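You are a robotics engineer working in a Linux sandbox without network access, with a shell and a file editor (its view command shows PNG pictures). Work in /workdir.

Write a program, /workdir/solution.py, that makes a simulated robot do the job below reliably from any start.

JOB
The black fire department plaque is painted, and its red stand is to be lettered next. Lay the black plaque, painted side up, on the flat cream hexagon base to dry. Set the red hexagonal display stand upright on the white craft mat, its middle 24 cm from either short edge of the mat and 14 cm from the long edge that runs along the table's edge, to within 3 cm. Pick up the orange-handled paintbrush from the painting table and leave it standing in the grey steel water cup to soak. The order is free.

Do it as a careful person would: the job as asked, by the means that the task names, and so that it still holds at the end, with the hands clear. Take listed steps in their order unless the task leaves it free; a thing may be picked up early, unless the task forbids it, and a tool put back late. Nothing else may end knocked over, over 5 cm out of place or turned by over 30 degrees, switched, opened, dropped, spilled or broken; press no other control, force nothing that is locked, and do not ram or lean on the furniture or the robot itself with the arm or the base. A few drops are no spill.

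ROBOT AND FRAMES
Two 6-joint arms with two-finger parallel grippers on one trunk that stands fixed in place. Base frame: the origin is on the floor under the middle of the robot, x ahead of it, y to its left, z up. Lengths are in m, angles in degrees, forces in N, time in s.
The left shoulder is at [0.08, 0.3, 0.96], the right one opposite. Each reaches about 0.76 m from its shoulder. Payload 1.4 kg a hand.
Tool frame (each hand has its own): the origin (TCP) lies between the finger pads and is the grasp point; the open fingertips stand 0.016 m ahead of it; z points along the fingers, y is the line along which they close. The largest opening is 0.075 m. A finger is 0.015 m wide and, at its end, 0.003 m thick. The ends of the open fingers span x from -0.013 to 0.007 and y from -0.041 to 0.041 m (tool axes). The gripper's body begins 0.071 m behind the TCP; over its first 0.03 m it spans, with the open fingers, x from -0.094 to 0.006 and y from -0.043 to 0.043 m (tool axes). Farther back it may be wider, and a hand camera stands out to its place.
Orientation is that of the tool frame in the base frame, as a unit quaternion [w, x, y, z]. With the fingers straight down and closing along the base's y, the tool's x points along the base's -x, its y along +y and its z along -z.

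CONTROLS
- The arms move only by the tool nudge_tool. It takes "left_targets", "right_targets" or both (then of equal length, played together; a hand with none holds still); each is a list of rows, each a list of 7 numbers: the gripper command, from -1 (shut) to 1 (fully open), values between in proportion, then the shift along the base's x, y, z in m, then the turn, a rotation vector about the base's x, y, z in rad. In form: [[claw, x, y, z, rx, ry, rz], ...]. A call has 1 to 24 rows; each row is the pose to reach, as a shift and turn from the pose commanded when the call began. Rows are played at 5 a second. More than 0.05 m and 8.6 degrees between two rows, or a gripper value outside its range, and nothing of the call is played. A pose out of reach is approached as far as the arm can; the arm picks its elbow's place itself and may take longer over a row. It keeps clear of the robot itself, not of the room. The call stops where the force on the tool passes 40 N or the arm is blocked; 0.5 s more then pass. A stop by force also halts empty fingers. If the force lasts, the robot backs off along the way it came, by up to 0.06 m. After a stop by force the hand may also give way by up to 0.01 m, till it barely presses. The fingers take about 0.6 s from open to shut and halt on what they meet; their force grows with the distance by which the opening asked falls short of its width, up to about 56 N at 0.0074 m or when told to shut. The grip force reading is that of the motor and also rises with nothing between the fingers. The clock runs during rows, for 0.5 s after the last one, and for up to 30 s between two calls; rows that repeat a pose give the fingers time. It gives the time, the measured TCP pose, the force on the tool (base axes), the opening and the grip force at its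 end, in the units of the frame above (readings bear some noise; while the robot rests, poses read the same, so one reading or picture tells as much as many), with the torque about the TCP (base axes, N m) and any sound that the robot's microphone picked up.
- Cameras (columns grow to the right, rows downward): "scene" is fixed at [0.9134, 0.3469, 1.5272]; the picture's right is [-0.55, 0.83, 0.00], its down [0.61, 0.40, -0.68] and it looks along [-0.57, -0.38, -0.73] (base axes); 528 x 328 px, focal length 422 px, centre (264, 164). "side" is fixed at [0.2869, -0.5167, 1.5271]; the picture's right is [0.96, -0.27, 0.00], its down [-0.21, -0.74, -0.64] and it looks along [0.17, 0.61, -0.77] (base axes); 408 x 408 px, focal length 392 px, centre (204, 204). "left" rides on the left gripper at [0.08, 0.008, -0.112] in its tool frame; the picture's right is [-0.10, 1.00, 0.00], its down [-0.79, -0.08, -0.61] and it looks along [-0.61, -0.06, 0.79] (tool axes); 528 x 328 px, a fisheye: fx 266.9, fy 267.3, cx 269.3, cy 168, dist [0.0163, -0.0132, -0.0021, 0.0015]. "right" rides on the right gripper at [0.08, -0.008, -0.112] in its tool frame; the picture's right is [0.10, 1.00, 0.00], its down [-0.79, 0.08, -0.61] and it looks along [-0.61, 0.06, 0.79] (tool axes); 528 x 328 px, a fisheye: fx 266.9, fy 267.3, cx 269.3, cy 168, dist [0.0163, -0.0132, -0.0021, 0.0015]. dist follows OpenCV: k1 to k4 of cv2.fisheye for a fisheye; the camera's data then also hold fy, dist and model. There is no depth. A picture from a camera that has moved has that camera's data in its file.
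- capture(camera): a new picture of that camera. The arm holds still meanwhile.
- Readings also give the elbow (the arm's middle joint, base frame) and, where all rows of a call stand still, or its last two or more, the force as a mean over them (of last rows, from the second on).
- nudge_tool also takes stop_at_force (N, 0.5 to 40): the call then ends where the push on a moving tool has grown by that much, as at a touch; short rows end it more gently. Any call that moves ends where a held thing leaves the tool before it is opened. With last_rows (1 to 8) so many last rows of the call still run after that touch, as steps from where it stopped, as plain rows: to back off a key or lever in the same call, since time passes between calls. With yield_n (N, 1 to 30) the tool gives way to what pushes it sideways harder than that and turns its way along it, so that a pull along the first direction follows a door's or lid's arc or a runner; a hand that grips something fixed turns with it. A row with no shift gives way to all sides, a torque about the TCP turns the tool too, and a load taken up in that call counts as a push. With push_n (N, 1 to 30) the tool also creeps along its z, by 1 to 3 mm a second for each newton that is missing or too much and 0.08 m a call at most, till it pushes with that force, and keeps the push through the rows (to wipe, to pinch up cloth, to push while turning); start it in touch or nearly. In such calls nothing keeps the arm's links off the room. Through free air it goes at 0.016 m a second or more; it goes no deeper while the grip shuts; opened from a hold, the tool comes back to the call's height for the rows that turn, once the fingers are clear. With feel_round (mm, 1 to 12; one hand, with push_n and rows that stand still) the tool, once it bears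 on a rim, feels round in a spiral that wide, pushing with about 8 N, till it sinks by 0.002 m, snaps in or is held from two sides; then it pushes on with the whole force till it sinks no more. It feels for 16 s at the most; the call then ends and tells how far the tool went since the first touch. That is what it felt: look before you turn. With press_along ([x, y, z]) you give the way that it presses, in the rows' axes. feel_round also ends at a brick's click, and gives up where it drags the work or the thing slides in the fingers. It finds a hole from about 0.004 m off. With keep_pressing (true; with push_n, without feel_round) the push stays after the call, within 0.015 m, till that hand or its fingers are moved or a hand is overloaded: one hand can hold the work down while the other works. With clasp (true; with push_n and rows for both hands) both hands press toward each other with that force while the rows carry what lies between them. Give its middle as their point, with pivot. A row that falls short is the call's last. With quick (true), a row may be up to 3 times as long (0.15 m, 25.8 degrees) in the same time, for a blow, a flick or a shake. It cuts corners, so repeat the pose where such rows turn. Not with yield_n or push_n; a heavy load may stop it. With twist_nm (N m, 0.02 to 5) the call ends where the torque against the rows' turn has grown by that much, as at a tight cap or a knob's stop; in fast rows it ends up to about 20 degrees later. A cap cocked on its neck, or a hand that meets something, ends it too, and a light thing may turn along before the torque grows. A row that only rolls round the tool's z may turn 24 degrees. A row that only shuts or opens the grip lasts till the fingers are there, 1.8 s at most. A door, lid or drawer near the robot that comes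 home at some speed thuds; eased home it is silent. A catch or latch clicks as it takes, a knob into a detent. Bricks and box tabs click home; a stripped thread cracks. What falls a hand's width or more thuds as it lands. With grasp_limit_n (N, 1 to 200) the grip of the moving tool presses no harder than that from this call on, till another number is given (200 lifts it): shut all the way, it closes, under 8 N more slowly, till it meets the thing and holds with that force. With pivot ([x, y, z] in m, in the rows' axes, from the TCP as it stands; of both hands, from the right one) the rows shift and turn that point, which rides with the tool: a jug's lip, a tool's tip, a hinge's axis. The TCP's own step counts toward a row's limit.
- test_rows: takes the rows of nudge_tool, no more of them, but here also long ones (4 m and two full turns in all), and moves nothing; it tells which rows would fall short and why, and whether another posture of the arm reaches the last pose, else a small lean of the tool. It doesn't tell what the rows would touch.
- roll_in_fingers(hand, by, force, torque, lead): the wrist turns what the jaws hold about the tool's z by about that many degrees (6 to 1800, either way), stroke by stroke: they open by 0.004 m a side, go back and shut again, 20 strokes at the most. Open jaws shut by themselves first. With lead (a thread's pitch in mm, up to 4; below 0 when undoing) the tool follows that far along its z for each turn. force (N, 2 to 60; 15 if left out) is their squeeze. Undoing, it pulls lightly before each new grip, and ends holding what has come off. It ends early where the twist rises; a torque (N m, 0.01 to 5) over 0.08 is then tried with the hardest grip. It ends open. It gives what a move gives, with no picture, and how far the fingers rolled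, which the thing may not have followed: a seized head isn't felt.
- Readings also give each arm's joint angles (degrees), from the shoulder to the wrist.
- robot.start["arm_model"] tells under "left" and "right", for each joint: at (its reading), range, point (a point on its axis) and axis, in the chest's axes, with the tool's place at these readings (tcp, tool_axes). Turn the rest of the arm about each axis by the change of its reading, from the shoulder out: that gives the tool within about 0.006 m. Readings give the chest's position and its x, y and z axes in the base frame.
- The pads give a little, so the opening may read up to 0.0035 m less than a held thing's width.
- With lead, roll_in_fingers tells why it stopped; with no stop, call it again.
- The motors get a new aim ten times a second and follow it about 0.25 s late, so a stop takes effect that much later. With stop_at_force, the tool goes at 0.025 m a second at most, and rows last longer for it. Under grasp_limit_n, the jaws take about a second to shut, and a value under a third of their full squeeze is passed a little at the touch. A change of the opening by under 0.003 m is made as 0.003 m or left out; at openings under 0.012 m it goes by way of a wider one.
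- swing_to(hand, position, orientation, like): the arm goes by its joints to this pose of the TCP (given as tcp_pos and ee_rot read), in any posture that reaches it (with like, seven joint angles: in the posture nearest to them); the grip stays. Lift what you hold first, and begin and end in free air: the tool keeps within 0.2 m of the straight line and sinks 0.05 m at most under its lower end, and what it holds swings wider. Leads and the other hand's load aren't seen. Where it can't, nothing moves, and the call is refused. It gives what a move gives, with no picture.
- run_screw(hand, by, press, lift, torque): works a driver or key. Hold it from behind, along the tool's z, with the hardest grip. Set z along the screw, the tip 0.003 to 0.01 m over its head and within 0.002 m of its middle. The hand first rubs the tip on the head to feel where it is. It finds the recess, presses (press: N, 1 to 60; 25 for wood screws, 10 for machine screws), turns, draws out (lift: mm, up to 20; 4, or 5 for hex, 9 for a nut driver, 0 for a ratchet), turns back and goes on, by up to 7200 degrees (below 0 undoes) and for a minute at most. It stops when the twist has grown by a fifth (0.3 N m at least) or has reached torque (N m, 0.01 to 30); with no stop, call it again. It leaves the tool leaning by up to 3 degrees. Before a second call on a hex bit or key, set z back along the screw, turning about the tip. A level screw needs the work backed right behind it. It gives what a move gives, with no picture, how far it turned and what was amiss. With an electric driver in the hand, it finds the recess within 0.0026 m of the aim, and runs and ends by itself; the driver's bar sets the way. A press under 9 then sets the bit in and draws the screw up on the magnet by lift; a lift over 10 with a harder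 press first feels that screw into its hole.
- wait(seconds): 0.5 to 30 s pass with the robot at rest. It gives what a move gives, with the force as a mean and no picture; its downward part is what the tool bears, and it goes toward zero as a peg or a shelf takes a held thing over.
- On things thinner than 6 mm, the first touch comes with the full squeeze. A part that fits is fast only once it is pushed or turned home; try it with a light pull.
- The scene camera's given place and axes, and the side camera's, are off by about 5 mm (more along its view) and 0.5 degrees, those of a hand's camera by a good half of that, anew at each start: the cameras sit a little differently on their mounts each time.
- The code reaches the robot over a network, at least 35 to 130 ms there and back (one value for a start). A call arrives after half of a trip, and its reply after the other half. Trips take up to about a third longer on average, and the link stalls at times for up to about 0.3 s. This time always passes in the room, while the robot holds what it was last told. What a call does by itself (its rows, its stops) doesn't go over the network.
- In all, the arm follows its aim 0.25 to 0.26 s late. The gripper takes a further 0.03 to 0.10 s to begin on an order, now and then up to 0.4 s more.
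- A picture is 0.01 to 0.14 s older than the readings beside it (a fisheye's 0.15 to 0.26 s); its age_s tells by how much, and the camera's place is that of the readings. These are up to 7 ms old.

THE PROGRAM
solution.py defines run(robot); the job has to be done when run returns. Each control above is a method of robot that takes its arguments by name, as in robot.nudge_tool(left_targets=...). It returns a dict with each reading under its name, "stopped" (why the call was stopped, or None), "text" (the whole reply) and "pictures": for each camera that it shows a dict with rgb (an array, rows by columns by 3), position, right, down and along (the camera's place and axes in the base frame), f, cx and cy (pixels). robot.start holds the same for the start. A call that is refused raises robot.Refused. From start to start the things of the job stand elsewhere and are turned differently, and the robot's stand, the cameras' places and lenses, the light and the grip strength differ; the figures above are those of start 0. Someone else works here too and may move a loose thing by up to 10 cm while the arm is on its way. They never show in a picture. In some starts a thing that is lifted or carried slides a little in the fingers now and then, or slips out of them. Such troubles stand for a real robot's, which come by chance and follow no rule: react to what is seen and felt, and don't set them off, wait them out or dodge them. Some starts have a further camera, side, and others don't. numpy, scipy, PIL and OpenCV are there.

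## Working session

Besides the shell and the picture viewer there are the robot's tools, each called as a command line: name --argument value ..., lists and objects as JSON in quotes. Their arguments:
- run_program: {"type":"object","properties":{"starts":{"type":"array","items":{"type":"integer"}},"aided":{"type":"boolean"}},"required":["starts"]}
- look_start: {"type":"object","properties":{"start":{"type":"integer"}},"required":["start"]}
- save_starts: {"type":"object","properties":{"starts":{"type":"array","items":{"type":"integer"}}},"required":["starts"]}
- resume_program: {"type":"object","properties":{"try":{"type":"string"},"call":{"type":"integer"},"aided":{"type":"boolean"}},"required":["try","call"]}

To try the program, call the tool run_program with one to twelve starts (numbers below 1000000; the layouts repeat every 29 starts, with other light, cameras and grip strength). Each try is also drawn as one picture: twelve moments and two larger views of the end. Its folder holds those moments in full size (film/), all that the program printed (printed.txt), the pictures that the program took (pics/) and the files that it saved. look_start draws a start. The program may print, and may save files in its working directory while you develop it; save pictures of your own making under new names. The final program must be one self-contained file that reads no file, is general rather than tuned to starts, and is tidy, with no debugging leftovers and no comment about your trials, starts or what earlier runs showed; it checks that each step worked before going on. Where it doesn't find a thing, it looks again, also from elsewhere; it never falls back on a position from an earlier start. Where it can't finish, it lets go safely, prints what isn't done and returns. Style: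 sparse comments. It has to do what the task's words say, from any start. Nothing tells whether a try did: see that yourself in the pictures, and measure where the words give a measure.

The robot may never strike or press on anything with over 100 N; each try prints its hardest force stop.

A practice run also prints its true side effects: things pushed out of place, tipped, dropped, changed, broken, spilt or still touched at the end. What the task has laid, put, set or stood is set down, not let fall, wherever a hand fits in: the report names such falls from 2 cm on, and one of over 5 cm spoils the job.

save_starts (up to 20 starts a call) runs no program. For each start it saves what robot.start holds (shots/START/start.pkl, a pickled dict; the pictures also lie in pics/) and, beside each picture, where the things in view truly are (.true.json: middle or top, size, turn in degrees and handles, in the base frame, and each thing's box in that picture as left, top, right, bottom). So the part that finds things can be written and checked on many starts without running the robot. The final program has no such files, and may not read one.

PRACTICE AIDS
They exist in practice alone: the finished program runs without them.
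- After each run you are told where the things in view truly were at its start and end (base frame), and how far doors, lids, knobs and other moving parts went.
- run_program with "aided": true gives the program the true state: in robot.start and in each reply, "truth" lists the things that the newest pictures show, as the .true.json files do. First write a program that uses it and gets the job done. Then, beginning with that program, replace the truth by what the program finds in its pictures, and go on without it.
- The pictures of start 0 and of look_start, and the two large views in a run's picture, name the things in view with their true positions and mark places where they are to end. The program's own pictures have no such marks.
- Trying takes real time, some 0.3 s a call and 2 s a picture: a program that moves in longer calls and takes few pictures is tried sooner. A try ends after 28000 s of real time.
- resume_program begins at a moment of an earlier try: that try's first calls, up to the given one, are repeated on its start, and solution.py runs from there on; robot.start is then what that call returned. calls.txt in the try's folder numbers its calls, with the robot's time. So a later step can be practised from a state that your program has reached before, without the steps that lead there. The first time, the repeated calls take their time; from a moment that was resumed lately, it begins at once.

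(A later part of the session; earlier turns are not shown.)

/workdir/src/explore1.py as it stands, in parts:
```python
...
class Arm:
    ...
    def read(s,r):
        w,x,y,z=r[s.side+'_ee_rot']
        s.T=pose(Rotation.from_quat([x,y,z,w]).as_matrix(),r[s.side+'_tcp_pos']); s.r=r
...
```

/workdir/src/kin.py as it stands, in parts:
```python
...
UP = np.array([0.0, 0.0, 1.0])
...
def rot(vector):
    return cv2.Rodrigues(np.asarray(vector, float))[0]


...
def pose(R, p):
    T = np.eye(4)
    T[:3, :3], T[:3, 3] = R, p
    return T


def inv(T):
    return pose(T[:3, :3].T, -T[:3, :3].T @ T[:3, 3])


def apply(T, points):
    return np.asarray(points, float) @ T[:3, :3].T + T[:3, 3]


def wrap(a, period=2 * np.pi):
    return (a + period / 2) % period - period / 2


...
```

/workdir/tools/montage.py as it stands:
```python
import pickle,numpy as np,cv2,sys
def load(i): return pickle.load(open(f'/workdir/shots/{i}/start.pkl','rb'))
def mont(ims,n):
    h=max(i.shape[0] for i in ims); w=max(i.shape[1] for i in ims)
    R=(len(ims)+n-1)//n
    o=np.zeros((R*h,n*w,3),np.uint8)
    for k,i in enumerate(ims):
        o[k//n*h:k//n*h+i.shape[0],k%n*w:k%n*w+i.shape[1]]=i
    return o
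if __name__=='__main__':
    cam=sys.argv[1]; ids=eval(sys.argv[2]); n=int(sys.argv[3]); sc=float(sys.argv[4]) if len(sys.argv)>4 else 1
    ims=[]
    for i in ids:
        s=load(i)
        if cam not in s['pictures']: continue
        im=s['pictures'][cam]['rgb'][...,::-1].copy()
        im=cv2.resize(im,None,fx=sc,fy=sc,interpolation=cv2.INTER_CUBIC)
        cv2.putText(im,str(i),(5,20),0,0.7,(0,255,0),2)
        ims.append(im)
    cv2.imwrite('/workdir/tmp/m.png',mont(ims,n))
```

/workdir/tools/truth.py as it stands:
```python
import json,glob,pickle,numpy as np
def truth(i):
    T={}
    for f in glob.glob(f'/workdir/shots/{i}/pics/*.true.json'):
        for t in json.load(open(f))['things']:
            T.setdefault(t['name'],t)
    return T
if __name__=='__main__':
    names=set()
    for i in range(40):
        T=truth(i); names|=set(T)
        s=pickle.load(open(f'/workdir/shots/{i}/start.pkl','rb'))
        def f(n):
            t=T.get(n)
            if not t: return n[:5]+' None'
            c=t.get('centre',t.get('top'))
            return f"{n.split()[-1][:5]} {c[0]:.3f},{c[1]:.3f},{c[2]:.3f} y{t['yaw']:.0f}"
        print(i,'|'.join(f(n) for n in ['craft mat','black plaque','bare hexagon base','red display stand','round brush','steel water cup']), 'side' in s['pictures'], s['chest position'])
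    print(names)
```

```bash
cd /workdir && ls runs/003_start0 runs/003_start0/pics | head -40; head -c 2500 runs/003_start0/printed.txt; head -5 runs/003_start0/calls.txt; python3 - <<'E'
import sys,glob; sys.path.insert(0,'tools')
from montage import *
fs=sorted(glob.glob('runs/003_start0/pics/*left.png'))
ims=[]
for f in fs:
    im=cv2.imread(f); cv2.putText(im,f.split('/')[-1][:3],(5,20),0,0.7,(0,255,0),2); ims.append(im)
cv2.imwrite('tmp/m.png',mont(ims[1:10],3)); cv2.imwrite('tmp/m1.png',mont([cv2.resize(i,None,fx=1.6,fy=1.6,interpolation=cv2.INTER_CUBIC) for i in ims[10:18]],2))
E
```

```text
runs/003_start0:
calls.txt
film
film.png
pics
printed.txt
solution.py

runs/003_start0/pics:
000_left.json
000_left.png
000_right.json
000_right.png
000_scene.json
000_scene.png
000_side.json
000_side.png
002_left.json
002_left.png
004_left.json
004_left.png
006_left.json
006_left.png
009_left.json
009_left.png
011_left.json
011_left.png
013_left.json
013_left.png
016_left.json
016_left.png
018_left.json
018_left.png
020_left.json
020_left.png
023_left.json
023_left.png
025_left.json
025_left.png
027_left.json
goto [0.38 0.28 0.95] err [-1.6  1.3 -4. ] [0.3 0.8 0.2] None [-0.7, -0.4, -1.2] []
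time_s: 1.4
left_tcp_pos: [0.3784, 0.2813, 0.946]
left_ee_rot: [-0.007, 0.085, 0.996, 0.002]
left_contact_force: [-0.7, -0.4, -1.2]
left_wrist_torque: [0.02, -0.05, 0.03]
left_opening: 0.0751
left_gripper_force: 0.0
left_joint angles: [4.2, 21.0, 0.0, 87.5, 72.3, 90.1, -5.5]
left_elbow: [0.174, 0.2919, 1.206]
right_tcp_pos: [0.3971, -0.2973, 0.8845]
right_ee_rot: [0.001, -0.006, 1.0, 0.002]
right_contact_force: [0.3, 0.1, 1.1]
right_wrist_torque: [0.0, 0.0, -0.02]
right_opening: 0.0751
right_gripper_force: 0.2
right_joint angles: [0.4, 26.7, 0.0, 93.4, 59.8, 89.8, -0.3]
right_elbow: [0.1981, -0.299, 1.1961]
left joints allow a turn about the tool's z of: [110.0, -130.0]
chest position: [0.0, -0.0, 0.96]
chest axes: [[1.0, 0.0, 0.0], [0.0, 1.0, 0.0], [0.0, 0.0, 1.0]]
dict_keys(['stopped', 'text', 'time_s', 'left_tcp_pos', 'left_ee_rot', 'left_contact_force', 'left_wrist_torque', 'left_opening', 'left_gripper_force', 'left_joint angles', 'left_elbow', 'right_tcp_pos', 'right_ee_rot', 'right_contact_force', 'right_wrist_torque', 'right_opening', 'right_gripper_force', 'right_joint angles', 'right_elbow', "left joints allow a turn about the tool's z of", 'chest position', 'chest axes', 'truth', 'pictures'])
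taken
dict_keys(['stopped', 'text', 'taken', 'truth', 'pictures'])
goto [0.36 0.16 0.96] err [-0.3 -1.1  2.9] [-0.1 -0.4 -0.3] None [-4.3, 1.1, -1.3] []
goto [0.3  0.12 0.94] err [ 1.8 -2.   4.4] [-1.  -0.8  0.2] None [0.2, -0.5, 1.5] []
goto [0.4  0.05 0.93] err [-1.2  1.5  0.8] [ 0.3 -0.2 -0. ] None [-5.4, 3.5, -2.3] []
goto [0.33 0.1  0.98] err [ 0.4 -0.8 -1.2] [ 0.3  0.3 -0.1] None [3.9, -2.3, 2.0] []
goto [0.35 0.15 0.98] err [ 0.2  0.1 -0.4] [ 0.1  0.4 -0.6] None [-2.0, 0.4, -1.4] []
goto [0.42 0.16 0.87] err [-2.8 -0.5  1.2] [0.1 0.1 0.1] None [-5.8, 2.0, 0.2] []
goto [0.44 0.08 0.85] err [ 0.1 -1.   4.4] [-0.2 -0.3  0.3] None [-4.9, 3.5, 0.4] []
goto [0.37 0.16 0.83] err [-1.4 -0.8 -0.8] [0.2 0.4 0.4] None [4.1, -2.0, -1.0] []
goto [0.37 0.16 0.83] err [-0.4 -1.  -2.5] [ 0.1  0.5 -0.6] None [3.0, -1.8, -0.8] []
goto [0.36 0.25 0.86] err [ 1.6  0.3 -1.5] [ 0.  -0.4 -0.5] None [3.7, 0.0, 0.4] []
goto [0.38 0.28 0.86] err [ 1.   0.  -0.1] [-0.1  0.7 -0.2] None [3.8, -0.1, -0.3] []
goto [0.39 0.29 0.88] err [-1.   0.5  0.8] [ 0.5 -0.3  0.3] None [-3.7, -0.3, -0.2] []
goto [0.42 0.32 0.87] err [-0.8 -0.4 -0.7] [ 0.5 -0.3  0.2] None [-5.4, -1.8, -0.7] []
goto [0.4  0.35 0.1 1.4 s nudge_tool
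2 1.4 s capture
3 3.2 s nudge_tool
4 3.3 s capture
5 4.7 s nudge_tool
```

View /workdir/tmp/m.png

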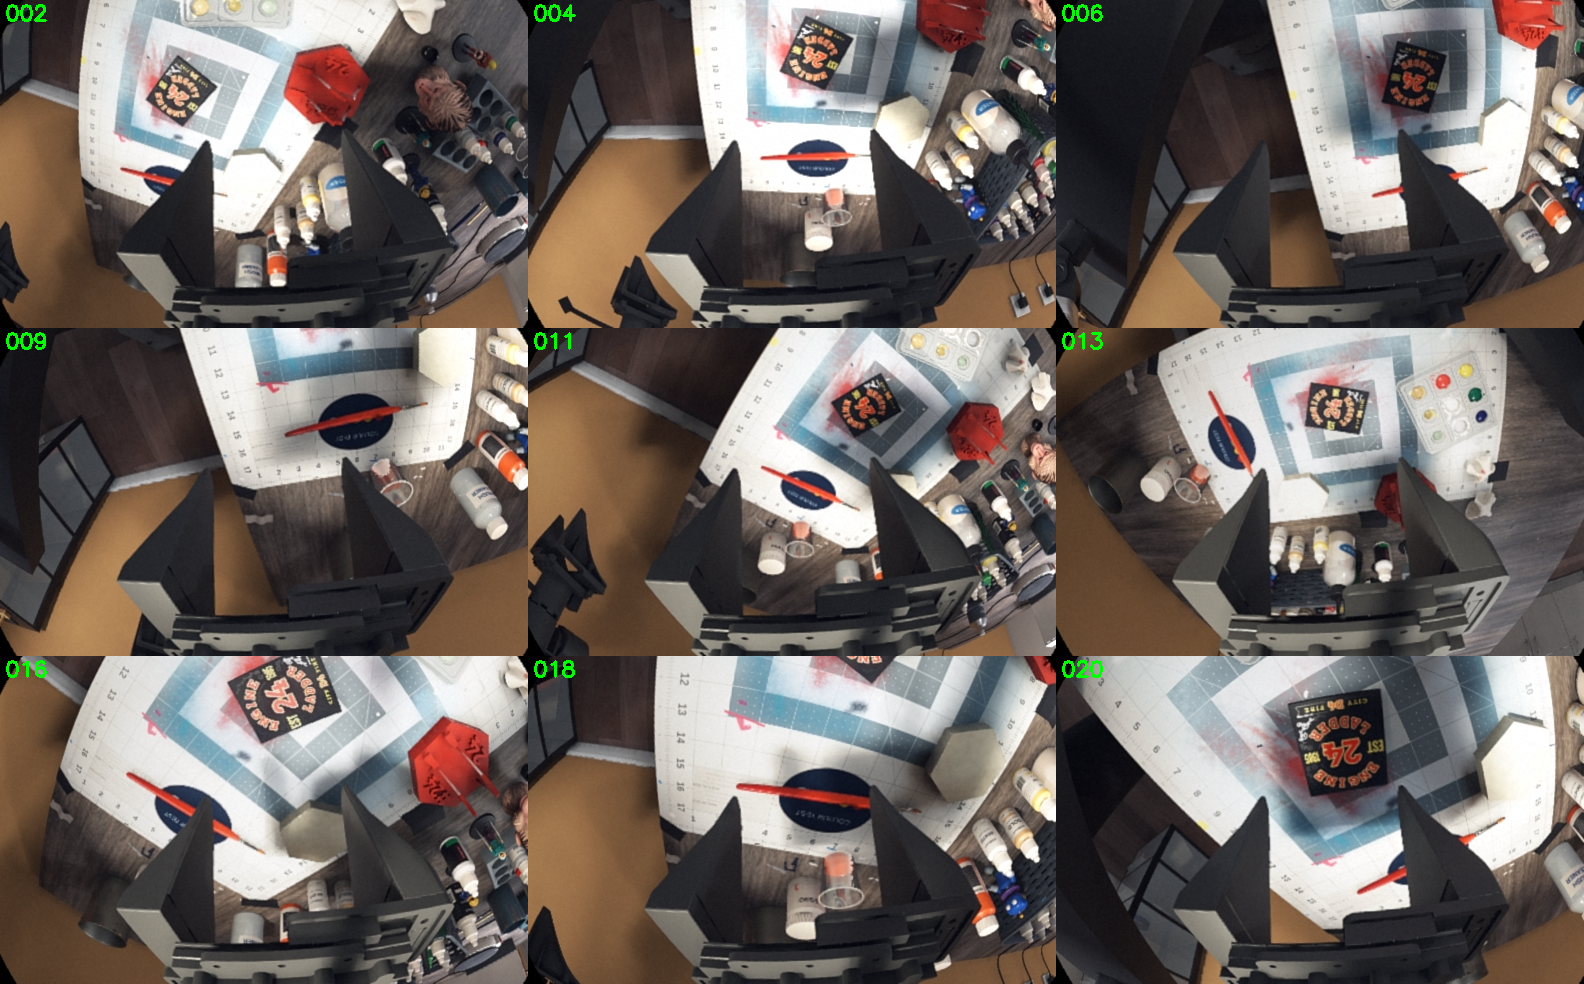

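View /workdir/tmp/m1.png

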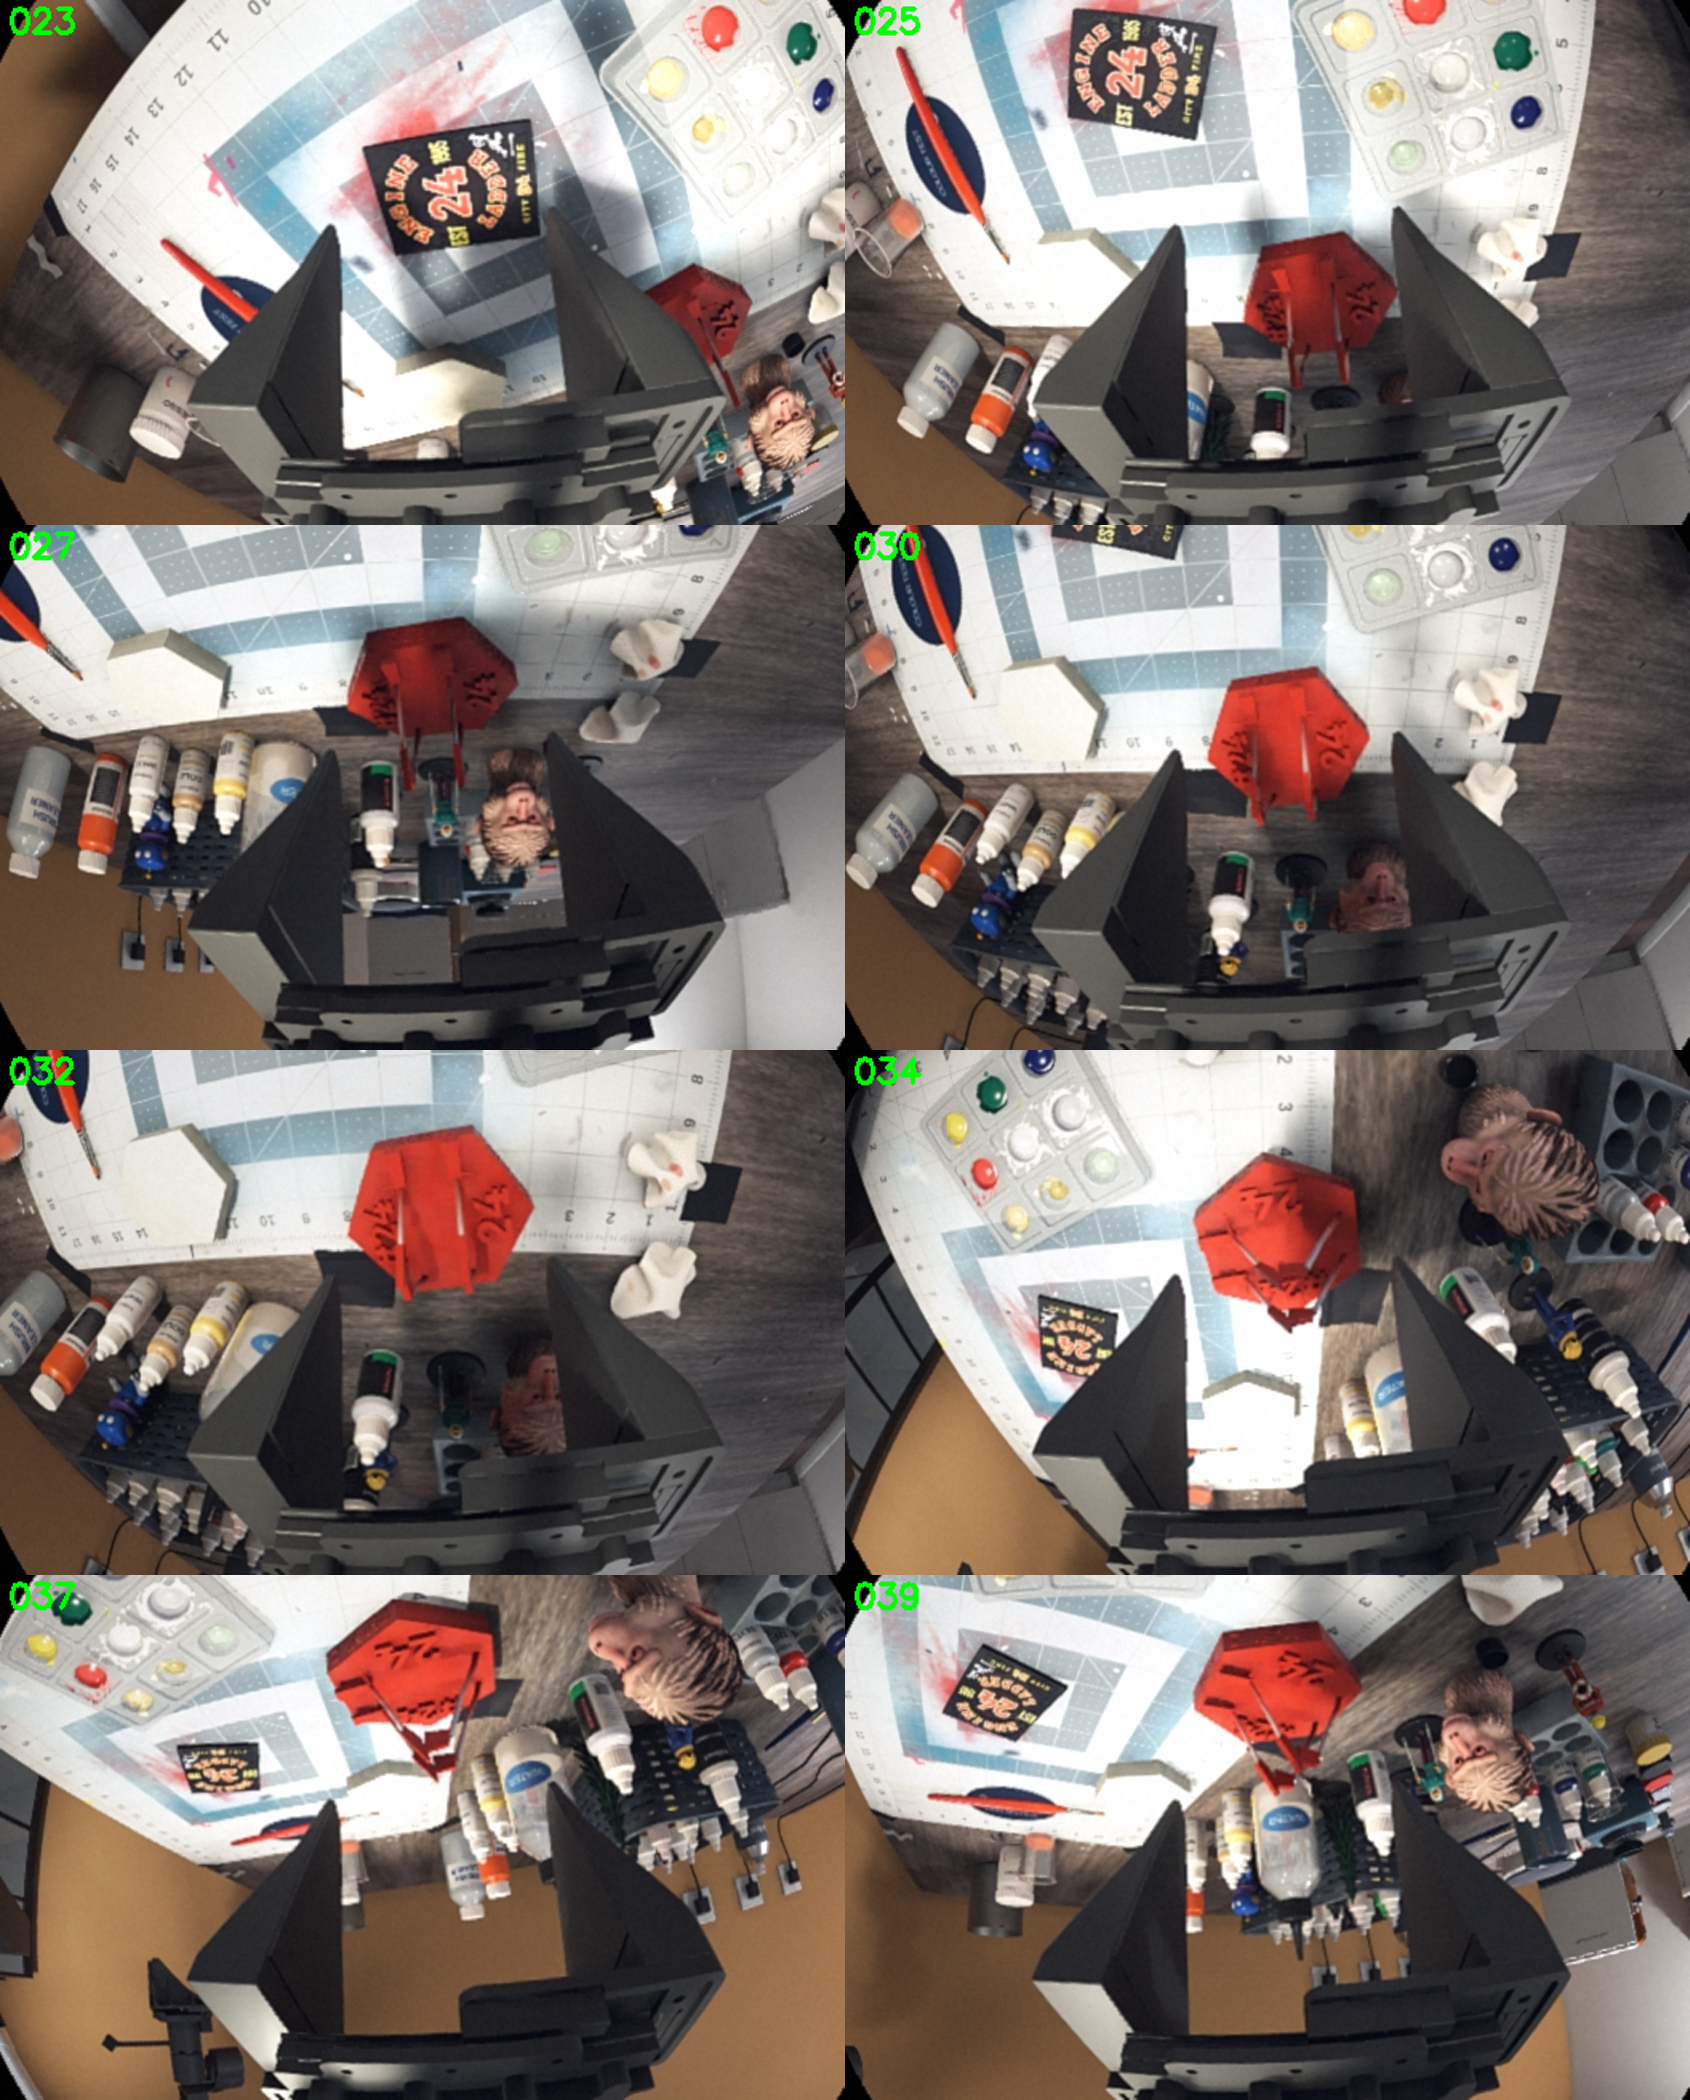

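```bash
cd /workdir && cat > src/cam.py <<'E'


class View:
    """A picture with its lens; T takes camera coordinates to the frame in which things are measured."""

    def __init__(self, picture):
        self.rgb = np.asarray(picture["rgb"], np.uint8)
        self.size = np.array(self.rgb.shape[1::-1])
        self.f = np.array([picture["f"], picture.get("fy", picture["f"])])
        self.c = np.array([picture["cx"], picture["cy"]], float) - 0.5
        self.fisheye = picture.get("model") == "fisheye"
        self.dist = np.asarray(picture.get("dist", np.zeros(5)), float)
        axes = np.column_stack([picture["right"], picture["down"], picture["along"]])
        self.told = pose(Rotation.from_matrix(axes).as_matrix(), picture["position"])
        self.T = self.told.copy()

    def bent(self, angle):
        a2, k = angle * angle, self.dist
        return angle * (1 + a2 * (k[0] + a2 * (k[1] + a2 * (k[2] + a2 * k[3]))))

    def project(self, points, T=None):
        T = self.T if T is None else T
        p = (np.asarray(points, float) - T[:3, 3]) @ T[:3, :3]
        if self.fisheye:
            r = np.hypot(p[..., 0], p[..., 1]) + 1e-12
            scale = self.bent(np.minimum(np.arctan2(r, p[..., 2]), 1.6)) / r
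        else:
            scale = 1 / np.maximum(p[..., 2], 1e-3)
        return p[..., :2] * scale[..., None] * self.f + self.c

    def rays(self, pixels):
        xy = (np.asarray(pixels, float) - self.c) / self.f
        r = np.linalg.norm(xy, axis=-1, keepdims=True) + 1e-12
        angle = r if self.fisheye else np.arctan(r)
        for _ in range(6 if self.fisheye else 0):
            angle = angle + r - self.bent(angle)
        return np.concatenate([xy / r * np.sin(angle), np.cos(angle)], -1) @ self.T[:3, :3].T

    def on_level(self, pixels, z):
        d, o = self.rays(pixels), self.T[:3, 3]
        return o + d * ((z - o[2]) / np.minimum(d[..., 2:], -1e-3))
E
cat > tools/common.py <<'E'
import sys,glob,json,pickle,os
sys.path[:0]=['/workdir/tools']
from montage import *
from truth import truth
def src(*names):
    g={}
    exec(compile(''.join(open(f'/workdir/src/{n}.py').read() for n in names),'/workdir/tmp/joined.py','exec'),g)
    open('/workdir/tmp/joined.py','w').write(''.join(open(f'/workdir/src/{n}.py').read() for n in names))
    return g
def runpic(f):
    p=json.load(open(f[:-4]+'.json')); p['rgb']=cv2.imread(f)[...,::-1].copy(); return p
E
cat > tmp/t.py <<'E'
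import sys; sys.path.insert(0,'tools')
from common import *
globals().update(src('kin','cam'))
res=0.001
us=np.arange(-0.45,0.35,res); vs=np.arange(0.33,-0.2,-res)
U,V=np.meshgrid(us,vs)
us=np.arange(-0.35,0.5,res); U,V=np.meshgrid(us,vs)
st=[]
for i in range(40):
    s=load(i); t=truth(i)['craft mat']
    M=pose(rot(UP*np.radians(t['yaw'])),t['top'])
    for cam in ['scene','side']:
        v=View(s['pictures'][cam])
        px=v.project(apply(M,np.dstack([U,V,0*U]))).astype(np.float32)
        im=cv2.remap(v.rgb,px[...,0],px[...,1],cv2.INTER_LINEAR).astype(np.float32)
        ok=(px[...,0]>0)&(px[...,1]>0)&(px[...,0]<v.size[0]-1)&(px[...,1]<v.size[1]-1)
        im[~ok]=np.nan; st.append(im.astype(np.float16))
        if 'dist' in s['pictures'][cam]: print(i,cam,s['pictures'][cam]['dist'])
    if i<29:
        T=truth(i)
        print(i,' '.join(f"{n[:12]}:{apply(inv(M),T[n]['centre'])[:2].round(3)} {wrap(T[n]['yaw']-t['yaw'],360):.0f}" for n in ['black plaque','bare hexagon base','red display stand','round brush','steel water cup','paint palette'] if n in T))
m=np.concatenate([np.nanmedian(np.array([x[k:k+50] for x in st],np.float32),0) for k in range(0,len(vs),50)])
cv2.imwrite('tmp/m.png',cv2.resize(np.nan_to_num(m)[...,::-1].astype(np.uint8),None,fx=2,fy=2))
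allT={}
for i in range(40):
    T=truth(i); t=T['craft mat']; M=pose(rot(UP*np.radians(t['yaw'])),t['top'])
    for n,x in T.items():
        if 'centre' in x: allT.setdefault(n,[]).append([*apply(inv(M),x['centre']),*x.get('size',[0,0,0])])
for n,a in allT.items():
    a=np.array(a); print(n,len(a),a.mean(0).round(3),a.std(0)[:2].round(3))
E
python3 tmp/t.py 2>&1 | grep -v Warn
```

```text
0 black plaque:[0.003 0.003] -110 bare hexagon:[0.08  0.129] 0 red display :[-0.078  0.156] 9 round brush:[0.154 0.025] 96 steel water :[0.386 0.013] -97 paint palett:[-0.15   0.016] 21
1 black plaque:[-0.001 -0.088] -151 bare hexagon:[0.08 0.13] 0 red display :[-0.102  0.154] -8 round brush:[0.161 0.03 ] 104 steel water :[ 0.406 -0.03 ] 126 paint palett:[-0.15   0.016] 21
2 black plaque:[0.025 0.   ] 153 bare hexagon:[0.055 0.119] -91 red display :[-0.105  0.157] 2 round brush:[ 0.132 -0.035] 74 steel water :[ 0.403 -0.066] -26 paint palett:[-0.15   0.016] 21
3 black plaque:[ 0.037 -0.083] -71 bare hexagon:[0.044 0.124] -56 red display :[-0.107  0.152] 9 round brush:[0.177 0.037] -97 steel water :[ 0.449 -0.104] -175 paint palett:[-0.15   0.016] 21
4 black plaque:[0.024 0.038] -175 bare hexagon:[0.08  0.129] 0 red display :[-0.078  0.156] 9 round brush:[ 0.155 -0.073] -101 steel water :[0.414 0.009] -18 paint palett:[-0.15   0.016] 21
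5 black plaque:[0.03 0.  ] 166 bare hexagon:[0.081 0.13 ] 0 red display :[-0.071  0.149] -179 round brush:[ 0.168 -0.052] 85 steel water :[ 0.411 -0.067] 132 paint palett:[-0.15   0.016] 21
6 black plaque:[ 0.018 -0.062] 57 bare hexagon:[0.08  0.131] 0 red display :[-0.078  0.157] 9 round brush:[0.161 0.024] 92 steel water :[ 0.325 -0.095] 50
7 black plaque:[-0.019 -0.103] -88 bare hexagon:[0.08  0.131] 0 red display :[-0.078  0.157] 9 round brush:[ 0.16  -0.004] 88 steel water :[ 0.436 -0.091] 33
8 black plaque:[-0.026  0.006] 179 bare hexagon:[0.107 0.065] 92 red display :[-0.078  0.156] 9 round brush:[ 0.178 -0.069] 27 steel water :[ 0.374 -0.021] 93 paint palett:[-0.15   0.016] 21
9 black plaque:[ 0.036 -0.026] -56 bare hexagon:[0.113 0.129] -104 red display :[-0.078  0.157] 9 round brush:[ 0.128 -0.043] -81 steel water :[ 0.39  -0.057] 54 paint palett:[-0.15   0.016] 21
10 black plaque:[0.016 0.025] 54 bare hexagon:[0.037 0.134] -89 red display :[-0.078  0.156] 9 round brush:[ 0.173 -0.028] 98 steel water :[ 0.33  -0.083] -72 paint palett:[-0.15   0.016] 21
11 black plaque:[ 0.056 -0.074] 99 bare hexagon:[0.08  0.129] 0 red display :[-0.11   0.153] 90 round brush:[0.169 0.071] -84 steel water :[ 0.19  -0.096] -32 paint palett:[-0.15   0.016] 21
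12 black plaque:[ 0.06  -0.086] -49 bare hexagon:[0.136 0.107] -87 red display :[-0.101  0.153] 170 round brush:[ 0.194 -0.08 ] -70 steel water :[ 0.322 -0.049] 15 paint palett:[-0.15   0.016] 21
13 black plaque:[ 0.003 -0.037] -24 bare hexagon:[0.081 0.13 ] 0 red display :[-0.119  0.148] -2 round brush:[ 0.159 -0.09 ] -41 steel water :[ 0.372 -0.081] 2 paint palett:[-0.15   0.016] 21
14 black plaque:[ 0.024 -0.017] -4 bare hexagon:[0.08  0.129] 0 red display :[-0.113  0.15 ] -169 round brush:[0.159 0.036] 145 steel water :[0.423 0.024] 11 paint palett:[-0.15   0.016] 21
15 black plaque:[ 0.024 -0.058] -175 bare hexagon:[0.052 0.149] -175 red display :[-0.078  0.156] 9 round brush:[ 0.121 -0.008] 113 steel water :[ 0.446 -0.045] 8 paint palett:[-0.15   0.016] 21
16 black plaque:[ 0.013 -0.049] 38 bare hexagon:[0.08  0.131] 0 red display :[-0.078  0.157] 9 round brush:[0.159 0.037] 145 steel water :[ 0.41  -0.093] -81
17 black plaque:[ 0.04  -0.023] -94 bare hexagon:[0.026 0.125] 73 red display :[-0.101  0.156] 5 round brush:[ 0.157 -0.02 ] 83 steel water :[ 0.373 -0.062] 153 paint palett:[-0.15   0.016] 21
18 black plaque:[-0.014 -0.007] -163 bare hexagon:[0.08  0.131] 0 red display :[-0.078  0.157] 9 round brush:[ 0.141 -0.027] -65 steel water :[ 0.399 -0.03 ] 111 paint palett:[-0.15   0.016] 21
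19 black plaque:[-0.004 -0.055] 68 bare hexagon:[0.071 0.124] 173 red display :[-0.108  0.152] 93 round brush:[ 0.094 -0.036] 80 steel water :[ 0.306 -0.06 ] 64
20 black plaque:[ 0.074 -0.043] -62 bare hexagon:[0.081 0.13 ] 0 red display :[-0.078  0.157] 9 round brush:[0.179 0.046] 91 steel water :[ 0.426 -0.086] 155 paint palett:[-0.15   0.016] 21
21 black plaque:[-0.002 -0.029] -136 bare hexagon:[0.116 0.137] -90 red display :[-0.066  0.154] -4 round brush:[ 0.13  -0.021] -122 steel water :[ 0.396 -0.004] -86
22 black plaque:[ 0.024 -0.023] -30 bare hexagon:[0.08  0.129] 0 red display :[-0.078  0.156] 9 round brush:[ 0.138 -0.004] -114 steel water :[ 0.46  -0.091] 103 paint palett:[-0.15   0.016] 21
23 black plaque:[0.032 0.04 ] -97 bare hexagon:[0.08  0.129] 0 red display :[-0.078  0.156] 9 round brush:[0.159 0.036] 145 steel water :[0.413 0.028] -74 paint palett:[-0.15   0.016] 21
24 black plaque:[ 0.044 -0.042] 131 bare hexagon:[0.039 0.129] -6 red display :[-0.078  0.156] 9 round brush:[ 0.146 -0.053] 84 steel water :[ 0.364 -0.091] 80 paint palett:[-0.15   0.016] 21
25 black plaque:[ 0.015 -0.015] -103 bare hexagon:[0.071 0.124] -43 red display :[-0.078  0.157] 9 round brush:[0.177 0.018] -95 steel water :[ 0.433 -0.076] -156 paint palett:[-0.15   0.016] 21
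26 black plaque:[0.087 0.015] 31 bare hexagon:[0.116 0.133] -170 red display :[-0.078  0.156] 9 round brush:[ 0.176 -0.025] -83 steel water :[ 0.412 -0.008] 176 paint palett:[-0.15   0.016] 21
27 black plaque:[-0.006  0.018] 44 bare hexagon:[0.049 0.122] 144 red display :[-0.078  0.156] 9 round brush:[ 0.141 -0.062] 100 steel water :[ 0.414 -0.049] 126 paint palett:[-0.15   0.016] 21
28 black plaque:[ 0.071 -0.09 ] -139 bare hexagon:[0.049 0.139] 96 red display :[-0.115  0.153] -9 round brush:[0.148 0.008] -92 steel water :[ 0.29  -0.045] -82 paint palett:[-0.15   0.016] 21
black plaque 40 [ 0.021 -0.029  0.002  0.061  0.074  0.004] [0.026 0.042]
bare hexagon base 40 [0.076 0.126 0.007 0.084 0.073 0.014] [0.024 0.015]
red display stand 40 [-0.087  0.155  0.037  0.102  0.089  0.075] [0.015 0.002]
round brush 40 [ 0.156 -0.014  0.004  0.18   0.009  0.009] [0.02  0.042]
steel water cup 40 [ 0.387 -0.052  0.043  0.082  0.082  0.09 ] [0.052 0.039]
crumpled paper towel 40 [-0.205  0.125  0.01   0.     0.     0.   ] [0. 0.]
paint palette 33 [-0.15   0.016  0.005  0.115  0.115  0.011] [0. 0.]
nozzle cap 22 [0.041 0.248 0.129 0.029 0.028 0.05 ] [0. 0.]
bottle cap 40 [-0.02   0.281  0.071  0.022  0.022  0.029] [0.071 0.021]
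monkey bust 38 [-0.141  0.265  0.044  0.065  0.071  0.092] [0.001 0.   ]
used paper towel 40 [-0.219  0.203  0.01   0.     0.     0.   ] [0.    0.001]
water squeeze bottle 14 [0.041 0.248 0.057 0.054 0.053 0.119] [0. 0.]
thinner bottle 35 [-0.034  0.283  0.032  0.032  0.032  0.068] [0. 0.]
black bottle cap 37 [-0.178  0.251  0.004  0.021  0.021  0.012] [0.    0.001]
tape scrap 26 [ 0.293 -0.123  0.     0.     0.     0.   ] [0. 0.]
pot lid 2 [0.295 0.037 0.058 0.047 0.046 0.011] [0. 0.]
gesso pot 2 [0.295 0.037 0.029 0.045 0.045 0.062] [0. 0.]
rinse cup 2 [0.24  0.06  0.024 0.047 0.045 0.049] [0. 0.]
brush cleaner bottle 2 [0.282 0.206 0.054 0.05  0.049 0.112] [0. 0.]
rescue worker figure 17 [-0.216  0.296  0.03   0.041  0.041  0.064] [0. 0.]
explorer figure 30 [-0.088  0.292  0.029  0.045  0.045  0.062] [0. 0.]
yellow paint bottle 3 [0.068 0.216 0.028 0.025 0.025 0.061] [0. 0.]
```

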